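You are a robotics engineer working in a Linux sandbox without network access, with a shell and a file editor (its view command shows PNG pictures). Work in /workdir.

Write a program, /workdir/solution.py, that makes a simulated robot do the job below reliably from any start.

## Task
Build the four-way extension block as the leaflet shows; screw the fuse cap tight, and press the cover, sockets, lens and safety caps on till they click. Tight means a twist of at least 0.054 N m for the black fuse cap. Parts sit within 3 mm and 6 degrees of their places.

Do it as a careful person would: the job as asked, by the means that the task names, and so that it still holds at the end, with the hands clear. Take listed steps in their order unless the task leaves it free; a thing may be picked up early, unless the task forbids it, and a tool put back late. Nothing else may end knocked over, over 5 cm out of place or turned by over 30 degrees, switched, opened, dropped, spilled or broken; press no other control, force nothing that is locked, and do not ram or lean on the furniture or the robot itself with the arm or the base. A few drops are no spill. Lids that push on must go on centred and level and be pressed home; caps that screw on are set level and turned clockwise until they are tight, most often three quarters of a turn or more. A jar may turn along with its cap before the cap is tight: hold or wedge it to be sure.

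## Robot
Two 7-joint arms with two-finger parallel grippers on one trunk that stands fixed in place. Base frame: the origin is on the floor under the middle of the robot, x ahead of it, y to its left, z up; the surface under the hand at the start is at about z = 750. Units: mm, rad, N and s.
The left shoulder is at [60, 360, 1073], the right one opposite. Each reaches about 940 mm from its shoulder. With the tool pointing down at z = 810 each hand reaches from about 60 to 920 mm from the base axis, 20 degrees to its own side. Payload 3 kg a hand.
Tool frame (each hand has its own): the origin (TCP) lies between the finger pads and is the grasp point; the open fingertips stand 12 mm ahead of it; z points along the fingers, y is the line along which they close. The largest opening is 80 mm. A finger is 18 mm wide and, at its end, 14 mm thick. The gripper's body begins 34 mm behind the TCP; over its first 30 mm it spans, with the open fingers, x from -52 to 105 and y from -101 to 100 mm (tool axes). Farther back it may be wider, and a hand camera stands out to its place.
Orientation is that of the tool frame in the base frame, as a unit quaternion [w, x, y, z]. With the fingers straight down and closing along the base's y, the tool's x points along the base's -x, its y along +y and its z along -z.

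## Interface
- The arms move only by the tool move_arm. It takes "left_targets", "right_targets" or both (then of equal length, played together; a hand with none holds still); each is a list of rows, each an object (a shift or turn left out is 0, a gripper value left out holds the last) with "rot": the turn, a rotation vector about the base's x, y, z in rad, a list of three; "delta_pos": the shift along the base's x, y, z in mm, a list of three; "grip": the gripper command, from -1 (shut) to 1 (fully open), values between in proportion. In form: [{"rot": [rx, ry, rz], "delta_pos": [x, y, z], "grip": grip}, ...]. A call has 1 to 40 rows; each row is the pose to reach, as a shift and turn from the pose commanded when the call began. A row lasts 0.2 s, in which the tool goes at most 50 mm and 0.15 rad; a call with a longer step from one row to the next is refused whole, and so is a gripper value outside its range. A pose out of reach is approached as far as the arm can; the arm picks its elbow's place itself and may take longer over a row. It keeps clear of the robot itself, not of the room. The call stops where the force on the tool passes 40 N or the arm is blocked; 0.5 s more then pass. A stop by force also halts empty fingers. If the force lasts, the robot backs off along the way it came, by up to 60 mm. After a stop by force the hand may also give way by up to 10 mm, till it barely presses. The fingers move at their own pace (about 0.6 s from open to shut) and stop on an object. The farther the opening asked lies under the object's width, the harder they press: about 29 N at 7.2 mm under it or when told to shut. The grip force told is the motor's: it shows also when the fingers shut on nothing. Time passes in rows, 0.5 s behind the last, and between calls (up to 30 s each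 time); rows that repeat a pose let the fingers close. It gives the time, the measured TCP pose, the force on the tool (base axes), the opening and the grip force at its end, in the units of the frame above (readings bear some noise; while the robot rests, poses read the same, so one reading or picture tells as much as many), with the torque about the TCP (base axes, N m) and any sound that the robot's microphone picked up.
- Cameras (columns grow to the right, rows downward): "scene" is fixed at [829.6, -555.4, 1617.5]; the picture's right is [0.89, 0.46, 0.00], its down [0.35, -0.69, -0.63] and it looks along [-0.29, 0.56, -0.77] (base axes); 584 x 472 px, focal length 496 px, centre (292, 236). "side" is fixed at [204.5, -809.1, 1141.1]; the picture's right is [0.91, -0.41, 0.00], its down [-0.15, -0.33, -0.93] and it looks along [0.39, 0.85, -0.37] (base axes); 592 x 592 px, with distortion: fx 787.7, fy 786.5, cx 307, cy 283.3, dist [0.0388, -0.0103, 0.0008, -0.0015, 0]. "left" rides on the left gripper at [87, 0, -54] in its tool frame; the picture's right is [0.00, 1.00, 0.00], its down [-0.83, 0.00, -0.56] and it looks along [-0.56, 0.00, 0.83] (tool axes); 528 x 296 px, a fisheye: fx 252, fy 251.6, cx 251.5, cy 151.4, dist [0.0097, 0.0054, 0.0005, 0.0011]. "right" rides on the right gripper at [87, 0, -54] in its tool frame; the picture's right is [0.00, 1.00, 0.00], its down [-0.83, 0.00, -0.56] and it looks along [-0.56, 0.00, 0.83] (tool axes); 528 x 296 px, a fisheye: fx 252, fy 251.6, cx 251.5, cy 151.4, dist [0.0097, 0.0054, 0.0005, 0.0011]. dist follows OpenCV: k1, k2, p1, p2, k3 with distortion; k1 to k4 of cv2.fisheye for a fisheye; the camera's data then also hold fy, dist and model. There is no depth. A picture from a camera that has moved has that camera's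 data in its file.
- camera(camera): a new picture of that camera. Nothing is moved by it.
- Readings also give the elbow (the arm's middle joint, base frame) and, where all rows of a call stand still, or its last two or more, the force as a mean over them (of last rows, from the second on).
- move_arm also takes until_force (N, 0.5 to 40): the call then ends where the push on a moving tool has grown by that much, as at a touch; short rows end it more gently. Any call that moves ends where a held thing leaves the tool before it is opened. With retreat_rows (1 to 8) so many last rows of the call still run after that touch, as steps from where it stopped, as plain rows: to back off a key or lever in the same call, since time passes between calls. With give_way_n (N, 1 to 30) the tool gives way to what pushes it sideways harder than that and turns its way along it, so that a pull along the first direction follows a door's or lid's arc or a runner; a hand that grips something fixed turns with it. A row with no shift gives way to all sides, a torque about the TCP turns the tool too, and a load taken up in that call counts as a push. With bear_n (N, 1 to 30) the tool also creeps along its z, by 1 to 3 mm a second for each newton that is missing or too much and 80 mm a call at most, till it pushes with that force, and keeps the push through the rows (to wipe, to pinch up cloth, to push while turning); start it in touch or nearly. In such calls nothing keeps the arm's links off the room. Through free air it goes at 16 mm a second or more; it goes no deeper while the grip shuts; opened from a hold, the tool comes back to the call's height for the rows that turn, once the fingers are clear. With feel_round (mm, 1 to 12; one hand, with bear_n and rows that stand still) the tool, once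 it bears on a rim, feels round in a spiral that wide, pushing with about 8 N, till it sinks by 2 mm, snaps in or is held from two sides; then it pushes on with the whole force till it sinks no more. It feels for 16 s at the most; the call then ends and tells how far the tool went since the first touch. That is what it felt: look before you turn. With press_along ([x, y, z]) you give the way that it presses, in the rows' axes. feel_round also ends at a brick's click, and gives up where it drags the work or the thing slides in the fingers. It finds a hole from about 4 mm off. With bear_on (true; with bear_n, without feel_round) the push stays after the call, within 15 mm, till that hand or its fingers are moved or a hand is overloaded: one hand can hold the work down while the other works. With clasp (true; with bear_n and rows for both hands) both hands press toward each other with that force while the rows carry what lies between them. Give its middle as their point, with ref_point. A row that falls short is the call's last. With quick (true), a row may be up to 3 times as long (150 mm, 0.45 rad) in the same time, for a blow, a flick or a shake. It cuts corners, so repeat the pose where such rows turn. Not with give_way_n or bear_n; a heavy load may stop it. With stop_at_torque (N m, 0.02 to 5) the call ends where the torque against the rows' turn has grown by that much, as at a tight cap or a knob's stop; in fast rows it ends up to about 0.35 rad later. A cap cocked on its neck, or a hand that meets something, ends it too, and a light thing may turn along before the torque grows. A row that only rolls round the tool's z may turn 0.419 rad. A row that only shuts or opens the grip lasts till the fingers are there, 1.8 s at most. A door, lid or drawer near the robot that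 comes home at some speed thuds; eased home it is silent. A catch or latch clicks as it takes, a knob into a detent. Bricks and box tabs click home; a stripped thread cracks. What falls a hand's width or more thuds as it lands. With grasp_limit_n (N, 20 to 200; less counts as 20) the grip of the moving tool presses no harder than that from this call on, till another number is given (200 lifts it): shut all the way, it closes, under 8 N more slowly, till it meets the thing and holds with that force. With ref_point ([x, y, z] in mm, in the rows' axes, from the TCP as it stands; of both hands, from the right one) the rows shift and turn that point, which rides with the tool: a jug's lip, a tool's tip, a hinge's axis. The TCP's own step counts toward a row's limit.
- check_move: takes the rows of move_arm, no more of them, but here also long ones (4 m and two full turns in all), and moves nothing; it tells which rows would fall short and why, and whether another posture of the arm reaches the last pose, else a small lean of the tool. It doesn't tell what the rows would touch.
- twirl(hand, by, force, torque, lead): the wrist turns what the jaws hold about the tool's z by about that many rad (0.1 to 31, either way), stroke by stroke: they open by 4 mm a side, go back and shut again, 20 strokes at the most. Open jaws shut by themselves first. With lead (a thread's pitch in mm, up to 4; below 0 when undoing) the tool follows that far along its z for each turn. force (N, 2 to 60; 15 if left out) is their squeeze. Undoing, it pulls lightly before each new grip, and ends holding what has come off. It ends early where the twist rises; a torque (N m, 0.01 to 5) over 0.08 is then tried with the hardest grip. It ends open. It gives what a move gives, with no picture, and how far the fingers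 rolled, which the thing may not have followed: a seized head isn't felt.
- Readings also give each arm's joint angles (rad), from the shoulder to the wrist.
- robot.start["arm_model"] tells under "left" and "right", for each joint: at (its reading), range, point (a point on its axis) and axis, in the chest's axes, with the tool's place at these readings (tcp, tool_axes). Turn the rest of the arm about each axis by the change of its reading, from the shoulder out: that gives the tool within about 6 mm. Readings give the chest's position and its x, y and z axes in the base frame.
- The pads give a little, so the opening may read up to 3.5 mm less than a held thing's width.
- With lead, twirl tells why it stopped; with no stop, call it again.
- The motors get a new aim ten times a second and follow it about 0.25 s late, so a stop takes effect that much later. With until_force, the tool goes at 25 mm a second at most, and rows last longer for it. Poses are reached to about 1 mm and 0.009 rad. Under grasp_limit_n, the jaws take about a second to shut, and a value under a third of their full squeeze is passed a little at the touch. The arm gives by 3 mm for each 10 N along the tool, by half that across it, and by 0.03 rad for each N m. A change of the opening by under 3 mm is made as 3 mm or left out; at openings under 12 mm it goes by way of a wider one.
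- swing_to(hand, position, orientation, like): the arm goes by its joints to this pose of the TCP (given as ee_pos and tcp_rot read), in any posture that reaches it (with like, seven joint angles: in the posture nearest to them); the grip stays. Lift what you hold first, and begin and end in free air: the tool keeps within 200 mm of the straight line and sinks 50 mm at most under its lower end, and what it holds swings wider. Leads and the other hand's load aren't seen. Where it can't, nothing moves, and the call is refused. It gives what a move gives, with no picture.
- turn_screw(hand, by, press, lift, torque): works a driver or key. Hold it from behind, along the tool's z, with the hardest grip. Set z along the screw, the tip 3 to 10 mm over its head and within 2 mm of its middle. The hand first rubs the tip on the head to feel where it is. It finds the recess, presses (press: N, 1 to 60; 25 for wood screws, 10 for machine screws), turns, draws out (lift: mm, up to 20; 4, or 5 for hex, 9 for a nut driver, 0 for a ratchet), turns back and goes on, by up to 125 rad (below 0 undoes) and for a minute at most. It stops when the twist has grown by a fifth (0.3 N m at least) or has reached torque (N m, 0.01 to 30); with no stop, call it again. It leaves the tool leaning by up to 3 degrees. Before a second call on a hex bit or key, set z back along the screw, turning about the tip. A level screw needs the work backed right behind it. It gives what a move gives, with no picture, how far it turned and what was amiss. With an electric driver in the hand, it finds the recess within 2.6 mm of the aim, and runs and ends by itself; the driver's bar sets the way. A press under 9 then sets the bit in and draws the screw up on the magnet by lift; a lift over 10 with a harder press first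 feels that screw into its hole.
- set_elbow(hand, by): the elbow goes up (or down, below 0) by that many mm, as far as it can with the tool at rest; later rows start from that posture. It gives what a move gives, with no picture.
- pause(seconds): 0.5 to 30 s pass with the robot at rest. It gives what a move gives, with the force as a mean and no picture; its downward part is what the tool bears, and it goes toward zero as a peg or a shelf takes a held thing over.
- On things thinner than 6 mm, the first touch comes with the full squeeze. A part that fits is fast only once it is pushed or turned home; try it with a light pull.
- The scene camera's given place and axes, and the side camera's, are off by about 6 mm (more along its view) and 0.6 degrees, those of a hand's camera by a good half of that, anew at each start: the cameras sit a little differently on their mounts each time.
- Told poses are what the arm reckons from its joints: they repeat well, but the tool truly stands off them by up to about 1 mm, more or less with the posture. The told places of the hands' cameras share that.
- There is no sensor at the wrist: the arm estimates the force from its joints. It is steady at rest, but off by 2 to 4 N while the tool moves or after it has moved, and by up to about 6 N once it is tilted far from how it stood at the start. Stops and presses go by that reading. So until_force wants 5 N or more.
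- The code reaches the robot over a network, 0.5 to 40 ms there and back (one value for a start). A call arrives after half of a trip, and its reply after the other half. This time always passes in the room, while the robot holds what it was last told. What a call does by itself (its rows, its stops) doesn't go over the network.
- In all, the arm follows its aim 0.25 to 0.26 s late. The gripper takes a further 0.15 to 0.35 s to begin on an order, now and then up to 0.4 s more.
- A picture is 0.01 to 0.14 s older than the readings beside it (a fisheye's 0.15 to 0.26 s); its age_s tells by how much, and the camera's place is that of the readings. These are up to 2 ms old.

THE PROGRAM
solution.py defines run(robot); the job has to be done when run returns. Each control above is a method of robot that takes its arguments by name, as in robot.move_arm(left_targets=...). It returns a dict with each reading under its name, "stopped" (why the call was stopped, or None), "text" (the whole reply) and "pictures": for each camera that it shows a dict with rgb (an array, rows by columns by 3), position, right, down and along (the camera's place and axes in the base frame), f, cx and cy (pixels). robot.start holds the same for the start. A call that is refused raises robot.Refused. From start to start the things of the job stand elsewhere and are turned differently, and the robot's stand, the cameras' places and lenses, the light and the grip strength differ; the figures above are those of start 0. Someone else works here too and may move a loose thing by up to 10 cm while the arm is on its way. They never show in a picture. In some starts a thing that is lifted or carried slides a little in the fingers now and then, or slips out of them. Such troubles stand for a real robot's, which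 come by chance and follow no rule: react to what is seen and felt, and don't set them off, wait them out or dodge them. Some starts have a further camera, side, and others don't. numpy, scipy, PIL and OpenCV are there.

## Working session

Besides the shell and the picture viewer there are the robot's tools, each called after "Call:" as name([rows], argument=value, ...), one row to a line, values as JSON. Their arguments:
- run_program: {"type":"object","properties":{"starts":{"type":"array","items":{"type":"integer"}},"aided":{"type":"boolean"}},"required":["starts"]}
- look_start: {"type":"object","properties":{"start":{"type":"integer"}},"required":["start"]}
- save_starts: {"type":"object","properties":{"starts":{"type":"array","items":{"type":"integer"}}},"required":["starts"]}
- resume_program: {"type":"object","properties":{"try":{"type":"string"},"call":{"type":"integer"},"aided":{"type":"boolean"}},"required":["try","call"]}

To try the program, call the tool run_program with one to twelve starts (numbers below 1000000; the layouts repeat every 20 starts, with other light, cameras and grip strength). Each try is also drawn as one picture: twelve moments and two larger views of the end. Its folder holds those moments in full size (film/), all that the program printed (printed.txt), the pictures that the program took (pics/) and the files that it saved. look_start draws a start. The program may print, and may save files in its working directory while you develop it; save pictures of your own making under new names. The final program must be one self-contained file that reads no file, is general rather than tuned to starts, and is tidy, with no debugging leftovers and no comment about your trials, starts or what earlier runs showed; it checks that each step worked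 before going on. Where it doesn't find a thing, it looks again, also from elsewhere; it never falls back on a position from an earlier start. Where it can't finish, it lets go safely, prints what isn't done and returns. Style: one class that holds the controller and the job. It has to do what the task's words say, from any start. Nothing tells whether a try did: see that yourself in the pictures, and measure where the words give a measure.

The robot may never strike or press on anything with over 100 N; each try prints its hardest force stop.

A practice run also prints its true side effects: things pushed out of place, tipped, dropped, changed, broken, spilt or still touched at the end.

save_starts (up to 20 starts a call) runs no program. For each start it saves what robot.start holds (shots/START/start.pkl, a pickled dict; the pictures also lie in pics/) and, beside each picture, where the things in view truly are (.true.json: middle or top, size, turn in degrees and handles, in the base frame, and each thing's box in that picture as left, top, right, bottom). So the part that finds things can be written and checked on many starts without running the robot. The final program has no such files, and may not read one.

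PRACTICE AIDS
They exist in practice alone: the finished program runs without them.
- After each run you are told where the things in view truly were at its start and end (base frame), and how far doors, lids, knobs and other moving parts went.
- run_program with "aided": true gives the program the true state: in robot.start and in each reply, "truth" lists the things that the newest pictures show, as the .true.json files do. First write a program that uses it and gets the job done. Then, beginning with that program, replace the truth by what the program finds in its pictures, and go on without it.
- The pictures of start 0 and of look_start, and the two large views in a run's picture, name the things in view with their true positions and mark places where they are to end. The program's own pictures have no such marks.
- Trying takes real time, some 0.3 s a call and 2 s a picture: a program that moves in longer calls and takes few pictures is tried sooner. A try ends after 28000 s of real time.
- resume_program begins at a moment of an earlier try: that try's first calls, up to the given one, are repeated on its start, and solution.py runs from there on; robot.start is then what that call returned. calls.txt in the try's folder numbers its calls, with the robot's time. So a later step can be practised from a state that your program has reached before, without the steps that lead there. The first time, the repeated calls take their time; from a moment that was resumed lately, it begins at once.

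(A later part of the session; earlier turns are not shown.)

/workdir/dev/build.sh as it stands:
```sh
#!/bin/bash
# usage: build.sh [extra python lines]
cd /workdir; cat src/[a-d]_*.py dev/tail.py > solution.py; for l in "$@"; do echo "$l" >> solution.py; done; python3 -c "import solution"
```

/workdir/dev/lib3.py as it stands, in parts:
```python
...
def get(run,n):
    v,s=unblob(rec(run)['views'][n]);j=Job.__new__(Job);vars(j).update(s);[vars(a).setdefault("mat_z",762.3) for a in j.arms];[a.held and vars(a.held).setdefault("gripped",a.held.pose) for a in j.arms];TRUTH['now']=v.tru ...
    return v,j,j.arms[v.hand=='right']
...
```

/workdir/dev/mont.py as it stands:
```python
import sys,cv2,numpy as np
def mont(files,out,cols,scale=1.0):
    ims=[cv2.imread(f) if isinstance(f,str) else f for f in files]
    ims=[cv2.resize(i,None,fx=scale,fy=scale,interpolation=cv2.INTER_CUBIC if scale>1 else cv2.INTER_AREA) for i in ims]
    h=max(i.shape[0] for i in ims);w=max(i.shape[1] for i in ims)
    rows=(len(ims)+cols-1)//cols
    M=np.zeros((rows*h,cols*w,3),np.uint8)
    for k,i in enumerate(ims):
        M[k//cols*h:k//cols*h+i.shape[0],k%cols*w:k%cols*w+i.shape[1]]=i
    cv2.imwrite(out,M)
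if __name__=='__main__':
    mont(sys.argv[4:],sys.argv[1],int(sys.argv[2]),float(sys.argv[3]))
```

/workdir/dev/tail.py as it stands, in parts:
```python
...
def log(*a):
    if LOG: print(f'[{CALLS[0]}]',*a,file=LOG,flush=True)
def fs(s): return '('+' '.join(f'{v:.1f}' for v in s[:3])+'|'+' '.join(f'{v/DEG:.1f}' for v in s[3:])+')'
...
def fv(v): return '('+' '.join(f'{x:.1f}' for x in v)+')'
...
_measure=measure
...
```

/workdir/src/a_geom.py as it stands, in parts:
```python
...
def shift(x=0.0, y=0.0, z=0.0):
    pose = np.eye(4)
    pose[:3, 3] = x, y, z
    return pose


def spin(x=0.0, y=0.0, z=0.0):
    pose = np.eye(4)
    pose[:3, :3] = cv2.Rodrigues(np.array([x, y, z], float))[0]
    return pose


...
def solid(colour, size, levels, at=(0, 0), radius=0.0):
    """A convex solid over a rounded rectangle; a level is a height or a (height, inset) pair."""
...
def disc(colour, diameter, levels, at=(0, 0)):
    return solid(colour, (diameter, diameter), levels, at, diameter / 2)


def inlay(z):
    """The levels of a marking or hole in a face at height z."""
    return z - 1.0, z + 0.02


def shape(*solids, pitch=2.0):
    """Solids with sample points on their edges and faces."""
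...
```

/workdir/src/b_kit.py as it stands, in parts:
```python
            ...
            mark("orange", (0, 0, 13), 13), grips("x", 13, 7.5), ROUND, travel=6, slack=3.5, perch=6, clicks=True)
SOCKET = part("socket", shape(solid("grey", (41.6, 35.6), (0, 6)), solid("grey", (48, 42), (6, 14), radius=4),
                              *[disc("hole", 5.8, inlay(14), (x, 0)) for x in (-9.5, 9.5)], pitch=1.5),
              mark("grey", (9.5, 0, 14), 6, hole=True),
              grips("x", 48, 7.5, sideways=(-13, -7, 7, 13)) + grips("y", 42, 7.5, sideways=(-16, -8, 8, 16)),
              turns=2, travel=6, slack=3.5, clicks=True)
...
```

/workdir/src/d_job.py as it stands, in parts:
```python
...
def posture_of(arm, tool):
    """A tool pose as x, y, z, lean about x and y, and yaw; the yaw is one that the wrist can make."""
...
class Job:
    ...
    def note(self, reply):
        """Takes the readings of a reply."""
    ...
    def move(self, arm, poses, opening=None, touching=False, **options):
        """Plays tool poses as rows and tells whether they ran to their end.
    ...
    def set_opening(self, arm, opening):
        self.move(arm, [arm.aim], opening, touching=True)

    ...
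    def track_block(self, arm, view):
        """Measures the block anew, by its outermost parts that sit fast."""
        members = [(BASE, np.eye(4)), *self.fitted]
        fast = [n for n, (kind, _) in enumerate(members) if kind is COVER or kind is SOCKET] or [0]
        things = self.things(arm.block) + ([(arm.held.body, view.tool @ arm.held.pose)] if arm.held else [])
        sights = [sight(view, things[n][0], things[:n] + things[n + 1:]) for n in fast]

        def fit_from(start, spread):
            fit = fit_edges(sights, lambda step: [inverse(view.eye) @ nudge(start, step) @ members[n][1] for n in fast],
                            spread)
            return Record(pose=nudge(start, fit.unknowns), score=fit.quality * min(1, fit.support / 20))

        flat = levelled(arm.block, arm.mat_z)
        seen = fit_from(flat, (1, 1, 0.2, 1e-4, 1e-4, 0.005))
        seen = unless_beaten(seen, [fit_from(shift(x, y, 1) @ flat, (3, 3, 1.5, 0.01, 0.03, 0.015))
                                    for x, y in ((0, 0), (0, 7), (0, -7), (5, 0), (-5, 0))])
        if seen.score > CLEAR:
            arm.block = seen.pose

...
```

View /workdir/tmp/m.png

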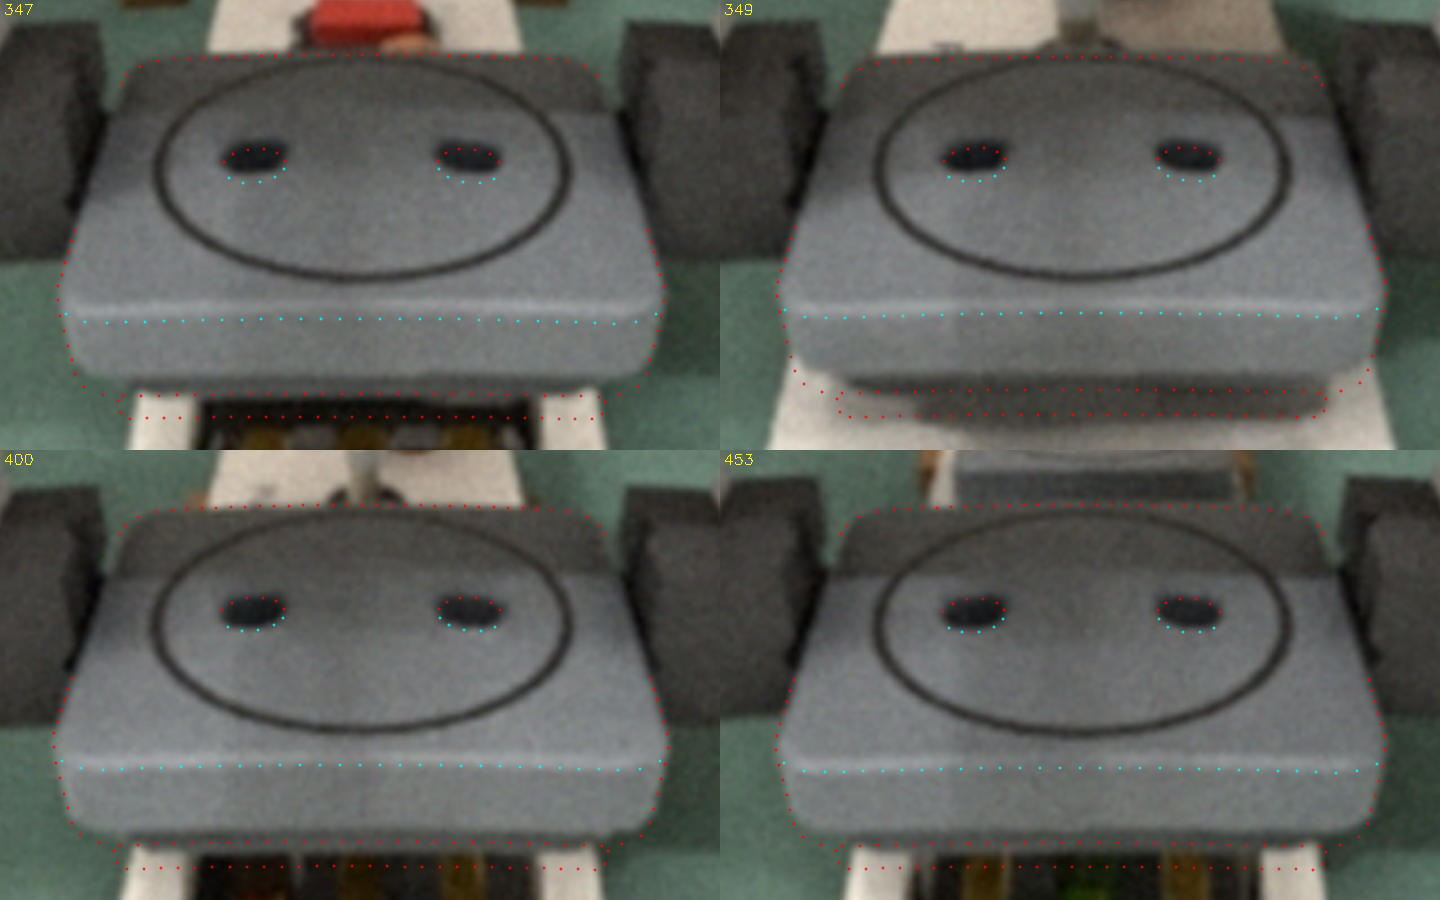

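```bash
cd /workdir/dev && export OMP_NUM_THREADS=1 && cat > gf.py <<'E'
from lib3 import *
import lib3
def gfit(make,p,samples,steps=(.4,.2),spread=(.5,.5,.3,.002,.002,.01)):
    def ev(p):
        b=make(**p);t=0
        for v,pose,others in samples:
            lib3._measure([v],b,pose,spread,others,reaches=(3,2,2));t+=lib3.LF[0].quality
        return t/len(samples)
    best=ev(p);print('start',round(best,3))
    for st in steps:
        for k in p:
            for sg in (1,-1):
                moved=False
                while True:
                    q=dict(p);q[k]=round(p[k]+sg*st,2)
                    if q[k]<0.05: break
                    try: e=ev(q)
                    except Exception: break
                    if e>best+.0015: best,p,moved=e,q,True
                    else: break
                if moved: break
        print(round(best,3),p,flush=True)
    return p
def bias(b,samples):
    for v,pose,others in samples:
        r=lib3._measure([v],b,pose,(2,2,.05,.001,.001,.01),others)
        print(v.n,f'{r.score:.2f}',fv(v.tool[:3,:3].T@(r.pose[:3,3]-pose[:3,3])),end='; ')
    print()
E
cat > t8.py <<'E'
from gf import *
R='007_start2';S=[]
for n,d in ((347,(0.3,-1.7,.3)),(349,(0,-2.3,.3)),(400,(0.3,-1.6,1.4)),(453,(0.3,-1.3,.8))):
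    v,j,arm=get(R,n);S.append((v,shift(*d)@v.tool@arm.held.pose,[]))
for n,xy in ((327,(535,-230)),(329,(535,-230)),(392,(617,-230)),(394,(617,-230)),(445,(617,-305)),(447,(617,-305)),(223,(617,-230)),(274,(617,-305))):
    v,j,arm=get(R,n);S.append((v,shift(xy[0]+.2,xy[1]+.2,762.3),[]))
def mk(pw,pc,f0,c0,c1,ring,hole,w):
    return shape(solid("grey",(pw+6,pw),((0,pc),1,6.5)),solid("grey",(w+6,w),((f0,c0),f0+c0,14-c1,(14,c1)),radius=4),disc("window",ring,(13,14.005)),*[disc("hole",hole,inlay(14),(x,0)) for x in (-9.5,9.5)],pitch=1.5)
p=gfit(mk,dict(ring=39.8,pw=34.6,pc=.5,f0=6.2,c0=.7,c1=.6,hole=5.8,w=42),S)
bias(SOCKET.body,S);bias(mk(**p),S)
E
python3 t8.py
```

```text
start 0.622
0.811 {'ring': 37.8, 'pw': 34.6, 'pc': 0.5, 'f0': 5.8, 'c0': 0.7, 'c1': 0.6, 'hole': 5.8, 'w': 42}
0.817 {'ring': 37.8, 'pw': 34.6, 'pc': 0.3, 'f0': 5.8, 'c0': 0.7, 'c1': 0.6, 'hole': 5.8, 'w': 41.8}
347 0.41 (-0.9 0.3 -0.0); 349 0.29 (-0.2 -0.1 0.0); 400 0.40 (0.2 0.3 0.0); 453 0.34 (-0.2 0.3 0.0); 327 0.56 (0.1 -0.1 0.0); 329 0.60 (0.2 -0.1 0.0); 392 0.49 (-0.2 0.1 0.0); 394 0.65 (-0.4 -0.4 0.0); 445 0.51 (-0.6 -0.4 0.0); 447 0.60 (-0.2 -0.6 0.0); 223 0.84 (-0.1 0.0 0.0); 274 0.68 (0.1 -0.2 0.0); 
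347 0.62 (-1.7 0.2 -0.0); 349 0.46 (-1.4 -0.0 0.0); 400 0.62 (-0.7 0.1 -0.0); 453 0.61 (-1.2 0.1 -0.0); 327 0.73 (-0.3 0.1 -0.0); 329 0.80 (-0.2 -0.2 -0.0); 392 0.65 (-0.7 -0.3 0.0); 394 0.82 (-0.5 -0.4 -0.0); 445 0.68 (-1.1 -0.8 0.0); 447 0.78 (-0.6 -0.6 -0.0); 223 0.94 (-0.4 -0.1 -0.0); 274 0.81 (-0.2 -0.1 0.0); 
```

```bash
cd /workdir && cat > dev/ed.py <<'E'
class F:
    def __init__(s,p): s.p=p if p.startswith('/') else '/workdir/'+p;s.s=open(s.p).read()
    def rep(s,a,b,n=1):
        assert s.s.count(a)==n,(s.s.count(a),a)
        s.s=s.s.replace(a,b);open(s.p,'w').write(s.s);return s
    def between(s,a,b,new):
        i=s.s.index(a);j=s.s.index(b,i);s.s=s.s[:i]+new+s.s[j:];open(s.p,'w').write(s.s);return s
G,K,V,J,T=F('src/a_geom.py'),F('src/b_kit.py'),F('src/c_vision.py'),F('src/d_job.py'),F('dev/tail.py')
E
cd dev && python3 - <<'E'
from ed import *
K.rep('''shape(solid("grey", (41.6, 35.6), (0, 6)), solid("grey", (48, 42), (6, 14), radius=4),
''','''shape(solid("grey", (40.6, 34.6), ((0, 0.4), 1, 6.5)),
                              solid("grey", (47.9, 41.9), ((5.9, 0.7), 6.6, 13.4, (14, 0.6)), radius=4),
                              disc("window", 37.8, (13, 14.005)),
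''')
J.rep("(5, 0), (-5, 0))])","(5, 0), (-5, 0))], 1.1)")
E
./build.sh "RESUME=('/workdir/runs/007_start2/rec.pkl', 220)"
```

```text
(no output)
```

Call:
resume_program(try="007_start2", call=220, aided=true)

```text
start 2: the program ran to its end; ended at 808 s after 209 calls; force stops 0; side effects: none; picture: runs/008_start2/film.png
truly, at the start (base frame, mm): black mains inlet middle [695.0, 340.0, 773.0], turned -90.0 degrees; brown contact rail middle [525.0, 305.0, 778.0], turned -90.0 degrees; green contact rail middle [575.0, 305.0, 778.0], turned -90.0 degrees; blue contact rail middle [625.0, 305.0, 778.0], turned -90.0 degrees; red push switch middle [735.0, 427.0, 779.0], turned 12.0 degrees; cartridge fuse middle [695.0, 220.0, 778.0], turned -90.0 degrees; white extension block cover middle [690.0, 0.0, 769.0], turned -90.0 degrees; black fuse cap middle [700.0, -220.0, 770.0], turned -90.0 degrees; orange pilot lens middle [700.0, -275.0, 777.0], turned -90.0 degrees; grey socket insert middle [535.0, -230.0, 769.0], turned -90.0 degrees; grey socket insert middle [437.0, -315.0, 757.0], turned -107.0 degrees; grey socket insert middle [617.0, -230.0, 769.0], turned -90.0 degrees; grey socket insert middle [617.0, -305.0, 769.0], turned -90.0 degrees; yellow safety cap middle [535.0, -380.0, 776.0], turned -90.0 degrees; yellow safety cap middle [617.0, -380.0, 776.0], turned -90.0 degrees; white extension block base middle [580.0, 0.0, 778.0], turned -90.0 degrees
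truly, at the end (base frame, mm): black mains inlet middle [580.0, 153.0, 776.0], turned -90.0 degrees; brown contact rail middle [566.0, -53.0, 775.0], turned -90.0 degrees; green contact rail middle [581.0, -53.0, 775.0], turned -90.0 degrees; blue contact rail middle [596.0, -52.0, 775.0], turned -90.0 degrees; red push switch middle [581.0, 121.0, 782.0], turned -90.0 degrees; cartridge fuse middle [581.0, 64.0, 792.0], turned -111.0 degrees; white extension block cover middle [580.0, 0.0, 786.0], turned -90.0 degrees; black fuse cap middle [580.0, 64.0, 804.0], turned -56.0 degrees; orange pilot lens middle [580.0, 92.0, 796.0], turned -29.0 degrees; grey socket insert middle [581.0, -28.0, 794.0], turned -90.0 degrees; grey socket insert middle [581.0, -128.0, 794.0], turned -90.0 degrees; grey socket insert middle [581.0, -78.0, 794.0], turned -90.0 degrees; grey socket insert middle [580.0, 22.0, 794.0], turned -90.0 degrees; yellow safety cap middle [581.0, -78.0, 803.0], turned -90.0 degrees; yellow safety cap middle [581.0, -128.0, 803.0], turned -90.0 degrees
The extension block is built.
```

```bash
cd /workdir && grep -v '~' runs/008_start2/log.txt | grep -v 'release\|pinch/' | cut -c1-200
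```

```text
[220] ===== fuse cap 7 cpu 2
[224]  confirm True 0.61 0.61 (700.0 -220.1 762.3|-0.0 0.0 75.0)
[227]  settle 0.59>0.64 (700.0 -220.1 762.3|-0.0 -0.0 -165.0)
[227]  pinch right final cost 0.6 w21 s0.58 (700.1 -220.3 779.3|-0.0 0.0 15.0) -> (579.8 63.9 816.3|-0.0 0.0 45.0) T-err(0.1 -0.3 0.8) yaw -0 Ttilt 0
[234]  held 0.74>0.76 (-0.2 -0.1 -0.0|0.0 -0.0 0.0) T-err(0.4 0.3 -0.0) yaw 0 Ttilt 0
[234]  block 0.74<<0.89 (581.4 -0.1 761.8|0.3 -0.3 0.4) T-err(1.3 -0.2 0.1) yaw 0 Ttilt 0
[237]  held 0.82>0.84 (-0.3 -0.1 0.0|0.0 -0.0 -0.0) T-err(-0.2 -0.4 -0.4) yaw -0 Ttilt 0
[237]  block 0.70>0.72 (580.6 0.1 762.1|0.0 0.0 0.2) T-err(0.6 0.1 0.5) yaw 0 Ttilt 0
[237]  seat (579.9 63.7 815.6)
[238]    mount/insert r t427 (580.5 63.4 827.2) F (-1.3 1.5 -0.7) op 19.8  
[239]    insert/lower r t429 (580.1 63.8 816.0) F (-1.6 1.5 0.9) op 19.8 touch 
[240]    mount/screw_tight r t478 (579.8 63.6 812.6) F (-1.5 0.3 -0.1) op 31.9  ['fingers rolled: 12.008', 'strokes: 6']
[241]    mount/screw_tight r t514 (579.6 63.5 810.7) F (-2.3 2.3 0.1) op 31.9 the twist at the wrist rose to the torque asked for ['fingers rolled: 6.44', 'strokes: 5']
[242]    mount/screw_tight r t525 (579.5 63.8 810.7) F (-0.3 2.2 -1.0) op 31.9 the twist at the wrist rose to the torque asked for ['fingers rolled: 0.017', 'strokes: 2']
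[247]  block 0.91>0.92 (579.9 -0.3 762.3|0.0 -0.0 0.0) T-err(-0.1 0.7 0.7) yaw 0 Ttilt 0
[247]  inspect 0.35<<0.61 (0.2 -0.6 -4.1|-4.2 -1.5 -0.0) misfit 5.0 T-err(-0.2 0.9 3.8) yaw -4 Ttilt 0
[247] ===== lens 8 cpu 4
[250]  confirm True 0.52 0.65 (700.9 -275.1 768.3|0.0 0.0 -150.0)
[253]  settle 0.64>0.66 (700.7 -275.0 768.4|0.0 0.0 -75.0)
[253]  pinch right final cost 0.6 w13 s0.68 (700.5 -274.8 787.9|0.0 0.0 15.0) -> (579.8 91.9 806.8|-0.0 0.0 75.0) T-err(0.5 0.2 0.2) yaw -0 Ttilt 0
[260]  held 0.53>0.54 (-0.2 -0.3 -0.0|0.0 -0.0 -0.0) T-err(-0.2 0.1 0.1) yaw 0 Ttilt 0
[260]  block 0.90>0.91 (579.7 -0.8 762.3|0.0 0.0 0.1) T-err(-0.3 0.2 0.7) yaw 0 Ttilt 0
[263]  held 0.63>0.61 (-0.1 0.2 -0.0|-0.0 -0.0 0.0) T-err(0.0 0.6 0.0) yaw -0 Ttilt 0
[263]  block 0.86>0.86 (579.8 -1.2 762.1|0.0 0.0 0.1) T-err(-0.2 -0.2 0.5) yaw 0 Ttilt 0
[263]  seat (579.9 91.0 806.1)
[264]    mount/insert r t554 (580.3 91.4 814.9) F (-1.4 0.5 1.0) op 11.6  
[265]    insert/lower r t556 (579.5 91.8 807.5) F (-0.9 2.4 1.6) op 11.6 touch 
[266]    press/lower r t560 (580.2 92.3 805.9) F (-1.0 2.5 4.3) op 12.0 touch ['heard: snap']
[271]  block 0.89>0.90 (580.4 -1.1 762.3|0.0 0.0 0.0) T-err(0.4 -0.1 0.6) yaw 0 Ttilt 0
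[271]  inspect 0.41>0.55 (0.3 0.5 -0.0|-0.0 -0.0 0.0) misfit 0.6 T-err(-0.2 0.9 0.1) yaw -1 Ttilt 0
[271] ===== socket 9 cpu 7
[274]  confirm True 0.68 0.68 (437.6 -315.1 750.3|-0.0 -0.0 162.3)
[277]  settle 0.64>0.64 (437.5 -315.1 750.3|0.0 -0.0 -17.7)
[277]  pinch right final cost 0.4 w42 s0.62 (437.3 -315.1 769.8|-0.0 -0.0 -17.6) -> (580.0 -128.1 806.8|-0.0 0.0 0.0) T-err(0.3 -0.1 0.3) yaw -1 Ttilt 0
[284]  held 0.42>0.43 0.42>0.43 (-0.3 -0.1 0.1|-0.0 0.0 -0.0) T-err(0.7 0.9 0.4) yaw -0 Ttilt 0
[284]  block 0.60>0.60 (579.7 -0.3 762.1|0.0 0.0 0.1) T-err(-0.3 0.7 0.5) yaw 0 Ttilt 0
[287]  held 0.49>0.49 0.49>0.49 (-0.3 0.0 0.0|0.0 0.0 -0.0) T-err(0.8 0.5 0.3) yaw 0 Ttilt 0
[287]  block 0.58>0.58 (579.9 -0.4 762.1|-0.0 0.0 0.0) T-err(-0.1 0.6 0.5) yaw 0 Ttilt 0
[287]  seat (579.3 -128.4 806.5)
[288]    mount/insert r t593 (579.4 -128.6 815.7) F (-2.1 0.8 1.2) op 41.0  
[289]    insert/lower r t594 (579.4 -128.4 810.4) F (-0.2 -1.0 1.7) op 41.0 touch 
[290]    insert/rub r t596 (578.9 -128.2 810.5) F (0.6 -0.8 4.1) op 41.0  
[291]    insert/rub r t597 (579.9 -127.9 810.4) F (-0.6 0.5 1.5) op 41.0  
[292]    insert/rub r t598 (579.8 -128.8 807.8) F (1.0 2.3 1.7) op 41.0  
[293]    insert/lower r t599 (579.9 -128.7 807.7) F (0.1 -0.8 1.0) op 41.0 touch 
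[294]    press/lower r t603 (580.5 -128.3 806.2) F (-1.1 5.0 1.3) op 41.0 touch ['heard: snap']
[299]  block 0.67>0.67 (580.3 -0.1 762.2|0.0 0.0 0.3) T-err(0.3 -0.1 0.6) yaw 0 Ttilt 0
[299]  inspect 0.64>0.65 (0.2 -0.0 -0.1|0.0 -0.0 0.0) misfit 0.2 T-err(-1.0 -0.1 0.4) yaw 0 Ttilt 0
[299] ===== socket 10 cpu 13
[302]  confirm True 0.63 0.65 (535.6 -230.0 762.3|0.0 -0.0 -179.7)
[305]  settle 0.57>0.57 (535.5 -230.0 762.4|-0.0 -0.0 0.2)
[305]  pinch right final cost 0.5 w42 s0.53 (535.5 -230.1 781.9|-0.0 -0.0 0.0) -> (579.9 -28.1 806.8|-0.0 0.0 0.0) T-err(0.5 -0.1 0.4) yaw 0 Ttilt 0
[312]  held 0.52>0.52 0.52>0.52 (-0.5 -0.1 0.1|-0.0 0.0 -0.0) T-err(0.5 -0.2 0.9) yaw 0 Ttilt 0
[312]  block 0.68>0.67 (579.9 -0.1 762.4|0.0 0.0 0.3) T-err(-0.1 -0.1 0.7) yaw 0 Ttilt 0
[315]  held 0.52>0.52 0.52>0.52 (-0.4 0.0 0.0|0.0 0.0 -0.0) T-err(0.6 0.6 0.3) yaw 0 Ttilt 0
[315]  block 0.55>0.57 (580.0 0.2 762.3|-0.0 -0.0 0.2) T-err(-0.0 0.2 0.7) yaw 0 Ttilt 0
[315]  seat (580.1 -27.8 805.9)
[316]    mount/insert r t633 (580.6 -27.9 815.0) F (1.2 -0.3 -0.5) op 41.0  
[317]    insert/lower r t634 (580.7 -28.2 806.9) F (-1.5 0.6 1.4) op 41.0 touch 
[318]    press/lower r t638 (581.2 -27.7 805.7) F (-1.0 0.5 2.4) op 41.0 touch ['heard: snap']
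[323]  block 0.69>0.69 (579.7 -0.3 762.2|0.0 0.0 0.2) T-err(-0.3 -0.3 0.5) yaw 0 Ttilt 0
[323]  inspect 0.72>0.73 (0.6 -0.0 -0.3|0.0 0.0 0.2) misfit 0.7 T-err(-0.1 -0.1 0.4) yaw 0 Ttilt 0
[323] ===== socket 11 cpu 20
[326]  confirm True 0.70 0.70 (617.7 -229.5 762.3|0.0 -0.0 0.5)
[329]  settle 0.75>0.75 (617.6 -229.6 762.4|0.0 -0.0 0.2)
[329]  pinch right final cost 0.6 w48 s0.80 (617.6 -229.6 781.9|0.0 -0.0 90.0) -> (579.9 -78.1 806.8|-0.0 0.0 90.0) T-err(0.6 0.4 0.4) yaw 0 Ttilt 0
[336]  held 0.63>0.63 0.63>0.63 (0.1 -0.0 -0.1|-0.0 0.0 0.0) T-err(0.8 0.7 0.2) yaw 0 Ttilt 0
[336]  block 0.91>0.92 (580.1 0.1 762.3|-0.0 -0.0 0.2) T-err(0.1 0.1 0.6) yaw 0 Ttilt 0
[339]  held 0.62>0.62 0.62>0.62 (0.1 -0.1 -0.1|0.0 -0.0 0.0) T-err(0.3 1.1 0.6) yaw 0 Ttilt 0
[339]  block 0.82>0.83 (580.1 0.2 762.2|0.0 -0.0 0.1) T-err(0.1 0.2 0.6) yaw 0 Ttilt 0
[339]  seat (580.1 -77.8 806.4)
[340]    mount/insert r t670 (580.1 -78.0 814.9) F (-2.0 0.7 -1.0) op 47.7  
[341]    insert/lower r t672 (580.7 -78.5 810.3) F (-2.7 0.5 -0.5) op 47.7 touch 
[342]    insert/rub r t673 (579.5 -77.8 810.4) F (-1.4 -0.9 4.5) op 47.7  
[343]    insert/rub r t674 (580.0 -77.0 807.6) F (-1.5 2.0 0.0) op 47.7  
[344]    insert/lower r t675 (580.2 -76.9 807.4) F (-1.4 1.0 0.5) op 47.7 touch 
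[345]    press/lower r t679 (580.6 -77.0 806.3) F (-0.8 -0.5 1.4) op 47.7 touch ['heard: snap']
[350]  block 0.82>0.82 (580.8 0.7 762.4|0.0 0.0 0.2) T-err(0.8 0.7 0.7) yaw 0 Ttilt 0
[350]  inspect 0.81>0.81 (-0.0 0.2 -0.0|-0.0 0.0 0.1) misfit 0.2 T-err(-1.1 -0.1 0.4) yaw 0 Ttilt 0
[350] ===== socket 12 cpu 26
[353]  confirm True 0.63 0.63 (617.8 -304.5 762.3|0.0 0.0 0.0)
[356]  settle 0.67>0.67 (617.5 -304.7 762.5|0.0 -0.0 0.2)
[356]  pinch right final cost 0.6 w48 s0.79 (617.4 -304.7 782.0|0.0 -0.0 90.3) -> (579.9 21.9 806.8|-0.0 0.0 90.0) T-err(0.4 0.3 0.5) yaw 0 Ttilt 0
[363]  held 0.62>0.61 0.62>0.64 (-0.0 -0.1 0.0|-0.0 0.0 0.0) T-err(-0.3 1.0 0.9) yaw 0 Ttilt 0
[363]  block 0.85>0.85 (580.7 0.3 762.4|0.0 0.0 0.2) T-err(0.7 0.3 0.8) yaw 0 Ttilt 0
[366]  held 0.62>0.62 0.62>0.62 (0.1 -0.1 -0.0|-0.0 0.0 0.0) T-err(0.3 0.7 0.9) yaw 0 Ttilt 0
[366]  block 0.77>0.77 (580.7 0.3 762.3|0.0 0.0 0.2) T-err(0.7 0.3 0.6) yaw 0 Ttilt 0
[366]  seat (580.6 21.9 806.1)
[367]    mount/insert r t710 (581.0 21.8 814.6) F (-1.2 1.6 -1.6) op 47.7  
[368]    insert/lower r t711 (581.4 21.8 810.0) F (-2.2 2.1 1.1) op 47.7 touch 
[369]    insert/rub r t712 (580.3 21.6 809.8) F (-1.1 2.3 4.3) op 47.7  
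[370]    insert/rub r t714 (581.1 22.6 807.7) F (-2.6 2.7 -0.8) op 47.7  
[371]    insert/lower r t715 (581.2 22.6 807.5) F (-1.7 2.6 0.0) op 47.7 touch 
[372]    press/lower r t719 (580.6 22.3 806.0) F (-0.8 -0.7 1.7) op 47.7 touch ['heard: snap']
[377]  block 0.82>0.82 (580.5 0.5 762.4|0.0 0.0 0.1) T-err(0.5 0.5 0.7) yaw 0 Ttilt 0
[377]  inspect 0.81>0.81 (-0.0 0.2 -0.1|0.0 -0.0 0.1) misfit 0.3 T-err(-0.1 -0.1 0.4) yaw 0 Ttilt 0
[377] ===== safety cap 13 cpu 32
[380]  confirm True 0.72 0.72 (537.0 -380.9 762.3|0.0 0.0 0.1)
[383]  settle 0.59>0.61 (537.0 -380.7 762.4|0.0 0.0 -0.1)
[383]  pinch right final cost 0.5 w11.5 s0.57 (537.3 -380.1 789.4|0.0 0.0 0.5) -> (579.9 -78.1 818.3|-0.0 0.0 0.0) T-err(2.3 -0.1 -2.1) yaw 1 Ttilt 0
[390]  held 0.41>0.42 (-0.9 -0.1 -0.1|0.0 -0.0 -0.0) T-err(3.7 0.2 -2.8) yaw -1 Ttilt 1
[390]  block 0.71>0.71 (580.6 0.6 762.4|0.0 0.0 0.2) T-err(0.6 0.6 0.8) yaw 0 Ttilt 0
[393]  held 0.44>0.46 (-0.8 0.0 -0.1|0.0 0.0 -0.0) T-err(2.8 0.0 -3.0) yaw -1 Ttilt 0
[393]  block 0.70>0.71 (580.4 0.6 762.2|0.0 0.0 0.2) T-err(0.4 0.6 0.5) yaw 0 Ttilt 0
[393]  seat (580.0 -77.5 819.0)
[394]    mount/insert r t751 (580.0 -78.0 832.4) F (-0.4 2.7 0.6) op 11.0  
[395]    insert/lower r t753 (580.2 -78.2 826.2) F (-1.0 1.3 1.7) op 11.0 touch 
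[396]    insert/rub r t754 (580.2 -77.0 826.2) F (-1.8 0.4 4.7) op 11.0  
[397]    insert/rub r t755 (581.6 -76.4 825.2) F (-0.3 2.9 3.2) op 11.0  
[398]    insert/lower r t757 (581.9 -77.0 817.5) F (1.9 0.8 2.4) op 11.0 touch 
[399]    press/lower r t761 (582.0 -77.4 816.4) F (1.2 -1.9 3.3) op 11.0 touch ['heard: snap']
[404]  block 0.70>0.70 (579.9 0.4 762.4|0.0 0.0 0.1) T-err(-0.1 0.4 0.7) yaw 0 Ttilt 0
[404]  inspect 0.61>0.59 (-0.6 -0.1 -0.1|-0.0 0.0 -2.6) misfit 1.4 T-err(-0.1 -0.1 -0.2) yaw 0 Ttilt 0
[404] ===== safety cap 14 cpu 38
[407]  confirm True 0.68 0.68 (619.2 -381.0 762.3|0.0 0.0 -0.4)
[410]  settle 0.56>0.59 (616.5 -380.0 765.4|0.0 -0.0 0.2)
[410]  pinch right final cost 0.5 w11.5 s0.52 (616.5 -380.1 792.4|0.0 -0.0 0.8) -> (580.0 -128.1 818.3|-0.0 0.0 0.0) T-err(-0.5 -0.1 0.9) yaw 1 Ttilt 0
[417]  held 0.36>0.44 (-0.4 -0.0 -0.0|-0.0 -0.0 0.0) T-err(0.4 0.8 0.5) yaw 0 Ttilt 0
[417]  block 0.69>0.69 (579.8 0.7 762.3|0.0 0.0 0.1) T-err(-0.2 0.7 0.7) yaw 0 Ttilt 0
[420]  held 0.49>0.52 (-0.3 -0.1 -0.0|0.0 0.0 -0.0) T-err(-0.4 0.3 0.1) yaw 0 Ttilt 0
[420]  block 0.71>0.72 (579.7 0.7 762.4|0.0 0.0 0.1) T-err(-0.3 0.7 0.7) yaw 0 Ttilt 0
[420]  seat (579.1 -127.2 818.4)
[421]    mount/insert r t793 (579.0 -127.5 831.1) F (-2.0 2.9 -0.4) op 11.0  
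[422]    insert/lower r t795 (579.6 -127.4 819.8) F (-1.8 1.6 1.0) op 11.0 touch 
[423]    press/lower r t799 (579.8 -127.5 818.5) F (-1.2 0.3 1.2) op 11.0 touch ['heard: snap']
[428]  block 0.68>0.69 (580.4 0.7 762.3|0.0 0.0 0.3) T-err(0.4 0.7 0.7) yaw 0 Ttilt 0
[428]  inspect 0.58>0.59 (-0.6 -0.2 -0.1|0.0 0.0 1.2) misfit 1.0 T-err(-1.0 -0.1 -0.2) yaw 0 Ttilt 0
[429] END cpu 44
```

```bash
cd /workdir && grep -n -i -B8 -A4 'twirl\|rolled' runs/00[2345]*/printed.txt | cut -c1-260 | head -60; grep -n twirl runs/00[2345]*/calls.txt runs/00[2345]*/solution.py | cut -c1-300
```

```text
runs/005_start2/printed.txt-169-fcap over right t 158.9 cmd [580.  64. 825.] pos [579.5, 63.7, 825.5] F [-1.5, 0.2, -1.9] T [0.06, -0.22, 0.07] op 20.1 33.9 None []
runs/005_start2/printed.txt-170-   err [ 0.5  0.3 -0.5] [-2. -4. -4.]
runs/005_start2/printed.txt-171-settle right t 159.7 cmd [580.5  64.3 824.5] pos [580.3, 64.2, 825.0] F [-2.2, 2.4, -0.5] T [-0.13, -0.24, 0.08] op 20.1 33.5 None []
runs/005_start2/printed.txt-172-   err [-0.3 -0.2  0. ] [6. 2. 6.]
runs/005_start2/printed.txt-173-settle right t 160.4 cmd [580.2  64.1 824.5] pos [580.3, 64.1, 825.1] F [-1.4, 1.5, 0.0] T [-0.14, -0.21, 0.09] op 20.1 33.7 None []
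runs/005_start2/printed.txt-174-   err [-0.3 -0.1 -0.1] [-8.  6. -4.]
runs/005_start2/printed.txt-175-settle right t 161.1 cmd [579.9  64.  824.4] pos [579.6, 64.1, 824.9] F [-1.3, 3.3, -0.2] T [-0.31, -0.07, 0.06] op 20.1 34.0 None []
runs/005_start2/printed.txt-176-fcap in right t 163.3 cmd [579.9  64.  806.4] pos [579.7, 64.4, 815.4] F [-1.3, 2.0, -0.6] T [-0.19, -0.1, 0.09] op 20.1 34.1 stopped in row 8 (right hand): the force on the tool changed by as much as was asked; the commanded po
runs/005_start2/printed.txt:177:twirl right t 188.6 cmd [579.7  64.4 815.4] pos [579.9, 64.5, 815.2] F [-1.4, 0.1, 0.3] T [-0.03, -0.06, -0.06] op 32.3 0.0 the twist at the wrist rose to the torque asked for ['fingers rolled: 2.985', 'strokes: 4', 'stopped: th
runs/005_start2/printed.txt-178- right t 189.7 cmd [579.9  64.5 860.2] pos [579.7, 64.2, 860.1] F [-1.0, 0.6, -1.4] T [0.03, 0.04, -0.06] op 32.3 0.1 None []
runs/005_start2/printed.txt-179- right t 192.1 cmd [579.9  64.5 860.2] pos [579.4, 64.6, 860.2] F [-1.5, 2.7, -0.8] T [-0.16, -0.09, 0.0] op 32.3 0.0 None []
runs/005_start2/printed.txt-180-lens above right t 195.1 cmd [ 700. -275.  838.] pos [700.3, -275.6, 837.8] F [-0.7, 1.7, -0.2] T [-0.16, 0.02, 0.08] op 27.4 0.2 None []
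runs/005_start2/printed.txt-181-lens down right t 196.2 cmd [ 700. -275.  788.] pos [700.2, -275.1, 788.1] F [0.1, 2.7, 1.5] T [-0.24, -0.05, 0.13] op 27.4 0.1 None []
runs/005_start2/calls.txt:185:185 188.6 s twirl
runs/005_start2/solution.py:85:    x.last=robot.twirl(hand=h,by=12,force=15,torque=0.07,lead=1.5);x.rep(h,'twirl');x.cmd[h]=x.pose(h)
```

View /workdir/runs/008_start2/film.png

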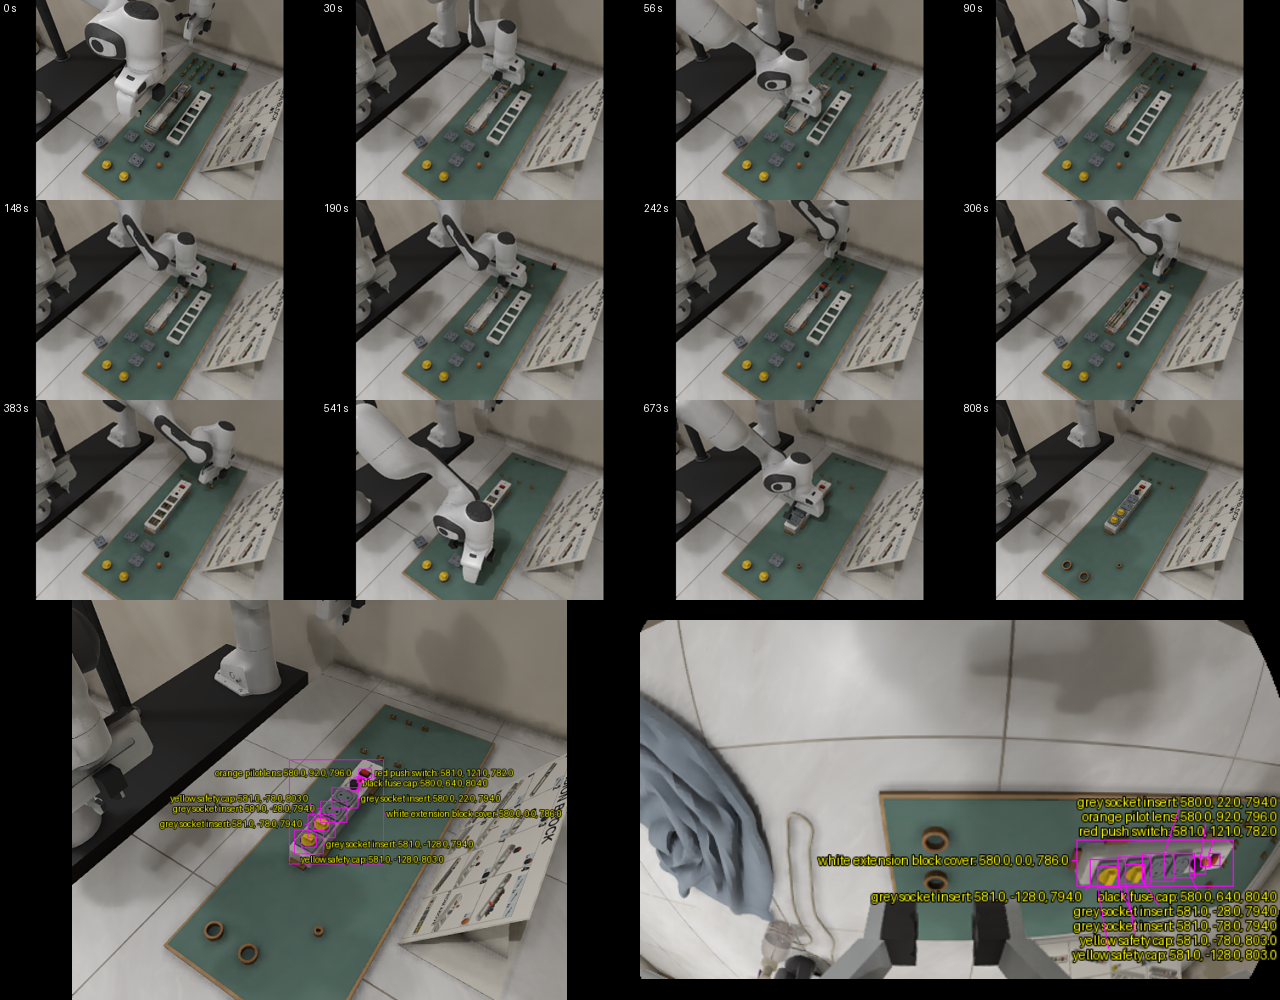

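```bash
cd /workdir && sed -n '219,222p;238,243p' runs/008_start2/calls.txt; cat > dev/x1.py <<'E'
def EXPERIMENT(j):
    arm=j.arms[1];R=j.robot.r
    def st(tag,cam=True):
        o=R.pause(seconds=0.5);j.note(o)
        t=(R.camera(camera='right') if cam else o).get('truth') or []
        c=[(x['centre'],x['yaw'],x['tilt'],x['foot_top_z'],{k:v for k,v in x.items() if k not in('name','centre','yaw','tilt','foot_top_z','size')}) for x in t if 'fuse cap' in x['name']]
        b=[x['yaw'] for x in t if 'block cover' in x['name']]
        log(tag,fs(posture_of(arm,arm.pose)),'T',o['right_wrist_torque'][2],'Fz',o['right_force'][2],'g',o['right_grasp_force'],c if cam else '',b if cam else '',[l for l in o['text'].split('\n') if 'heard' in l])
    arm.aim=arm.pose
    st('start')
    for i in range(14):
        o=j.robot.twirl(hand='right',by=2,force=15,torque=0.07,lead=1.3);j.note(o);st('tw')
        if o['stopped']: break
    arm.aim=arm.pose
    j.set_opening(arm,0);st('shut')
    for s,n in ((1,3),(-1,8),(1,16)):
        for i in range(n):
            j.move(arm,[arm.aim@spin(z=s*.025),arm.aim@spin(z=s*.05)],touching=True);st('roll')
    j.set_opening(arm,32);st('open')
    for tq in (.07,.1,.15,.25):
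        o=j.robot.twirl(hand='right',by=2,force=15,torque=tq,lead=1.3);j.note(o);st(f'tw{tq}')
E
dev/build.sh "$(cat dev/x1.py)"
```

```text
219 400.5 s move_arm
220 400.5 s camera
221 404.2 s move_arm
222 408.0 s move_arm
238 426.9 s move_arm
239 428.8 s move_arm
240 478.0 s twirl
241 513.6 s twirl
242 525.3 s twirl
243 526.0 s move_arm
```

Call:
resume_program(try="008_start2", call=239, aided=true)

```text
start 2: the program ran to its end; ended at 752 s after 131 calls; force stops 0; side effects: none; picture: runs/009_start2/film.png
truly, at the start (base frame, mm): black mains inlet middle [695.0, 340.0, 773.0], turned -90.0 degrees; brown contact rail middle [525.0, 305.0, 778.0], turned -90.0 degrees; green contact rail middle [575.0, 305.0, 778.0], turned -90.0 degrees; blue contact rail middle [625.0, 305.0, 778.0], turned -90.0 degrees; red push switch middle [735.0, 427.0, 779.0], turned 12.0 degrees; cartridge fuse middle [695.0, 220.0, 778.0], turned -90.0 degrees; white extension block cover middle [690.0, 0.0, 769.0], turned -90.0 degrees; black fuse cap middle [700.0, -220.0, 770.0], turned -90.0 degrees; orange pilot lens middle [700.0, -275.0, 777.0], turned -90.0 degrees; grey socket insert middle [535.0, -230.0, 769.0], turned -90.0 degrees; grey socket insert middle [437.0, -315.0, 757.0], turned -107.0 degrees; grey socket insert middle [617.0, -230.0, 769.0], turned -90.0 degrees; grey socket insert middle [617.0, -305.0, 769.0], turned -90.0 degrees; yellow safety cap middle [535.0, -380.0, 776.0], turned -90.0 degrees; yellow safety cap middle [617.0, -380.0, 776.0], turned -90.0 degrees; white extension block base middle [580.0, 0.0, 778.0], turned -90.0 degrees
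truly, at the end (base frame, mm): brown contact rail middle [565.0, -53.0, 775.0], turned -90.0 degrees; green contact rail middle [580.0, -53.0, 775.0], turned -90.0 degrees; blue contact rail middle [595.0, -53.0, 775.0], turned -90.0 degrees; red push switch middle [581.0, 120.0, 782.0], turned -90.0 degrees; cartridge fuse middle [581.0, 64.0, 792.0], turned -111.0 degrees; white extension block cover middle [580.0, 0.0, 786.0], turned -90.0 degrees; black fuse cap middle [580.0, 64.0, 804.0], turned -60.0 degrees; orange pilot lens middle [700.0, -275.0, 777.0], turned -90.0 degrees; grey socket insert middle [535.0, -230.0, 769.0], turned -90.0 degrees; grey socket insert middle [437.0, -315.0, 757.0], turned -107.0 degrees; grey socket insert middle [617.0, -230.0, 769.0], turned -90.0 degrees; grey socket insert middle [617.0, -305.0, 769.0], turned -90.0 degrees; yellow safety cap middle [535.0, -380.0, 776.0], turned -90.0 degrees; yellow safety cap middle [617.0, -380.0, 776.0], turned -90.0 degrees; white extension block base middle [580.0, 0.0, 778.0], turned -90.0 degrees; extension block work board middle [640.0, -1.0, 763.0], turned -90.0 degrees
```

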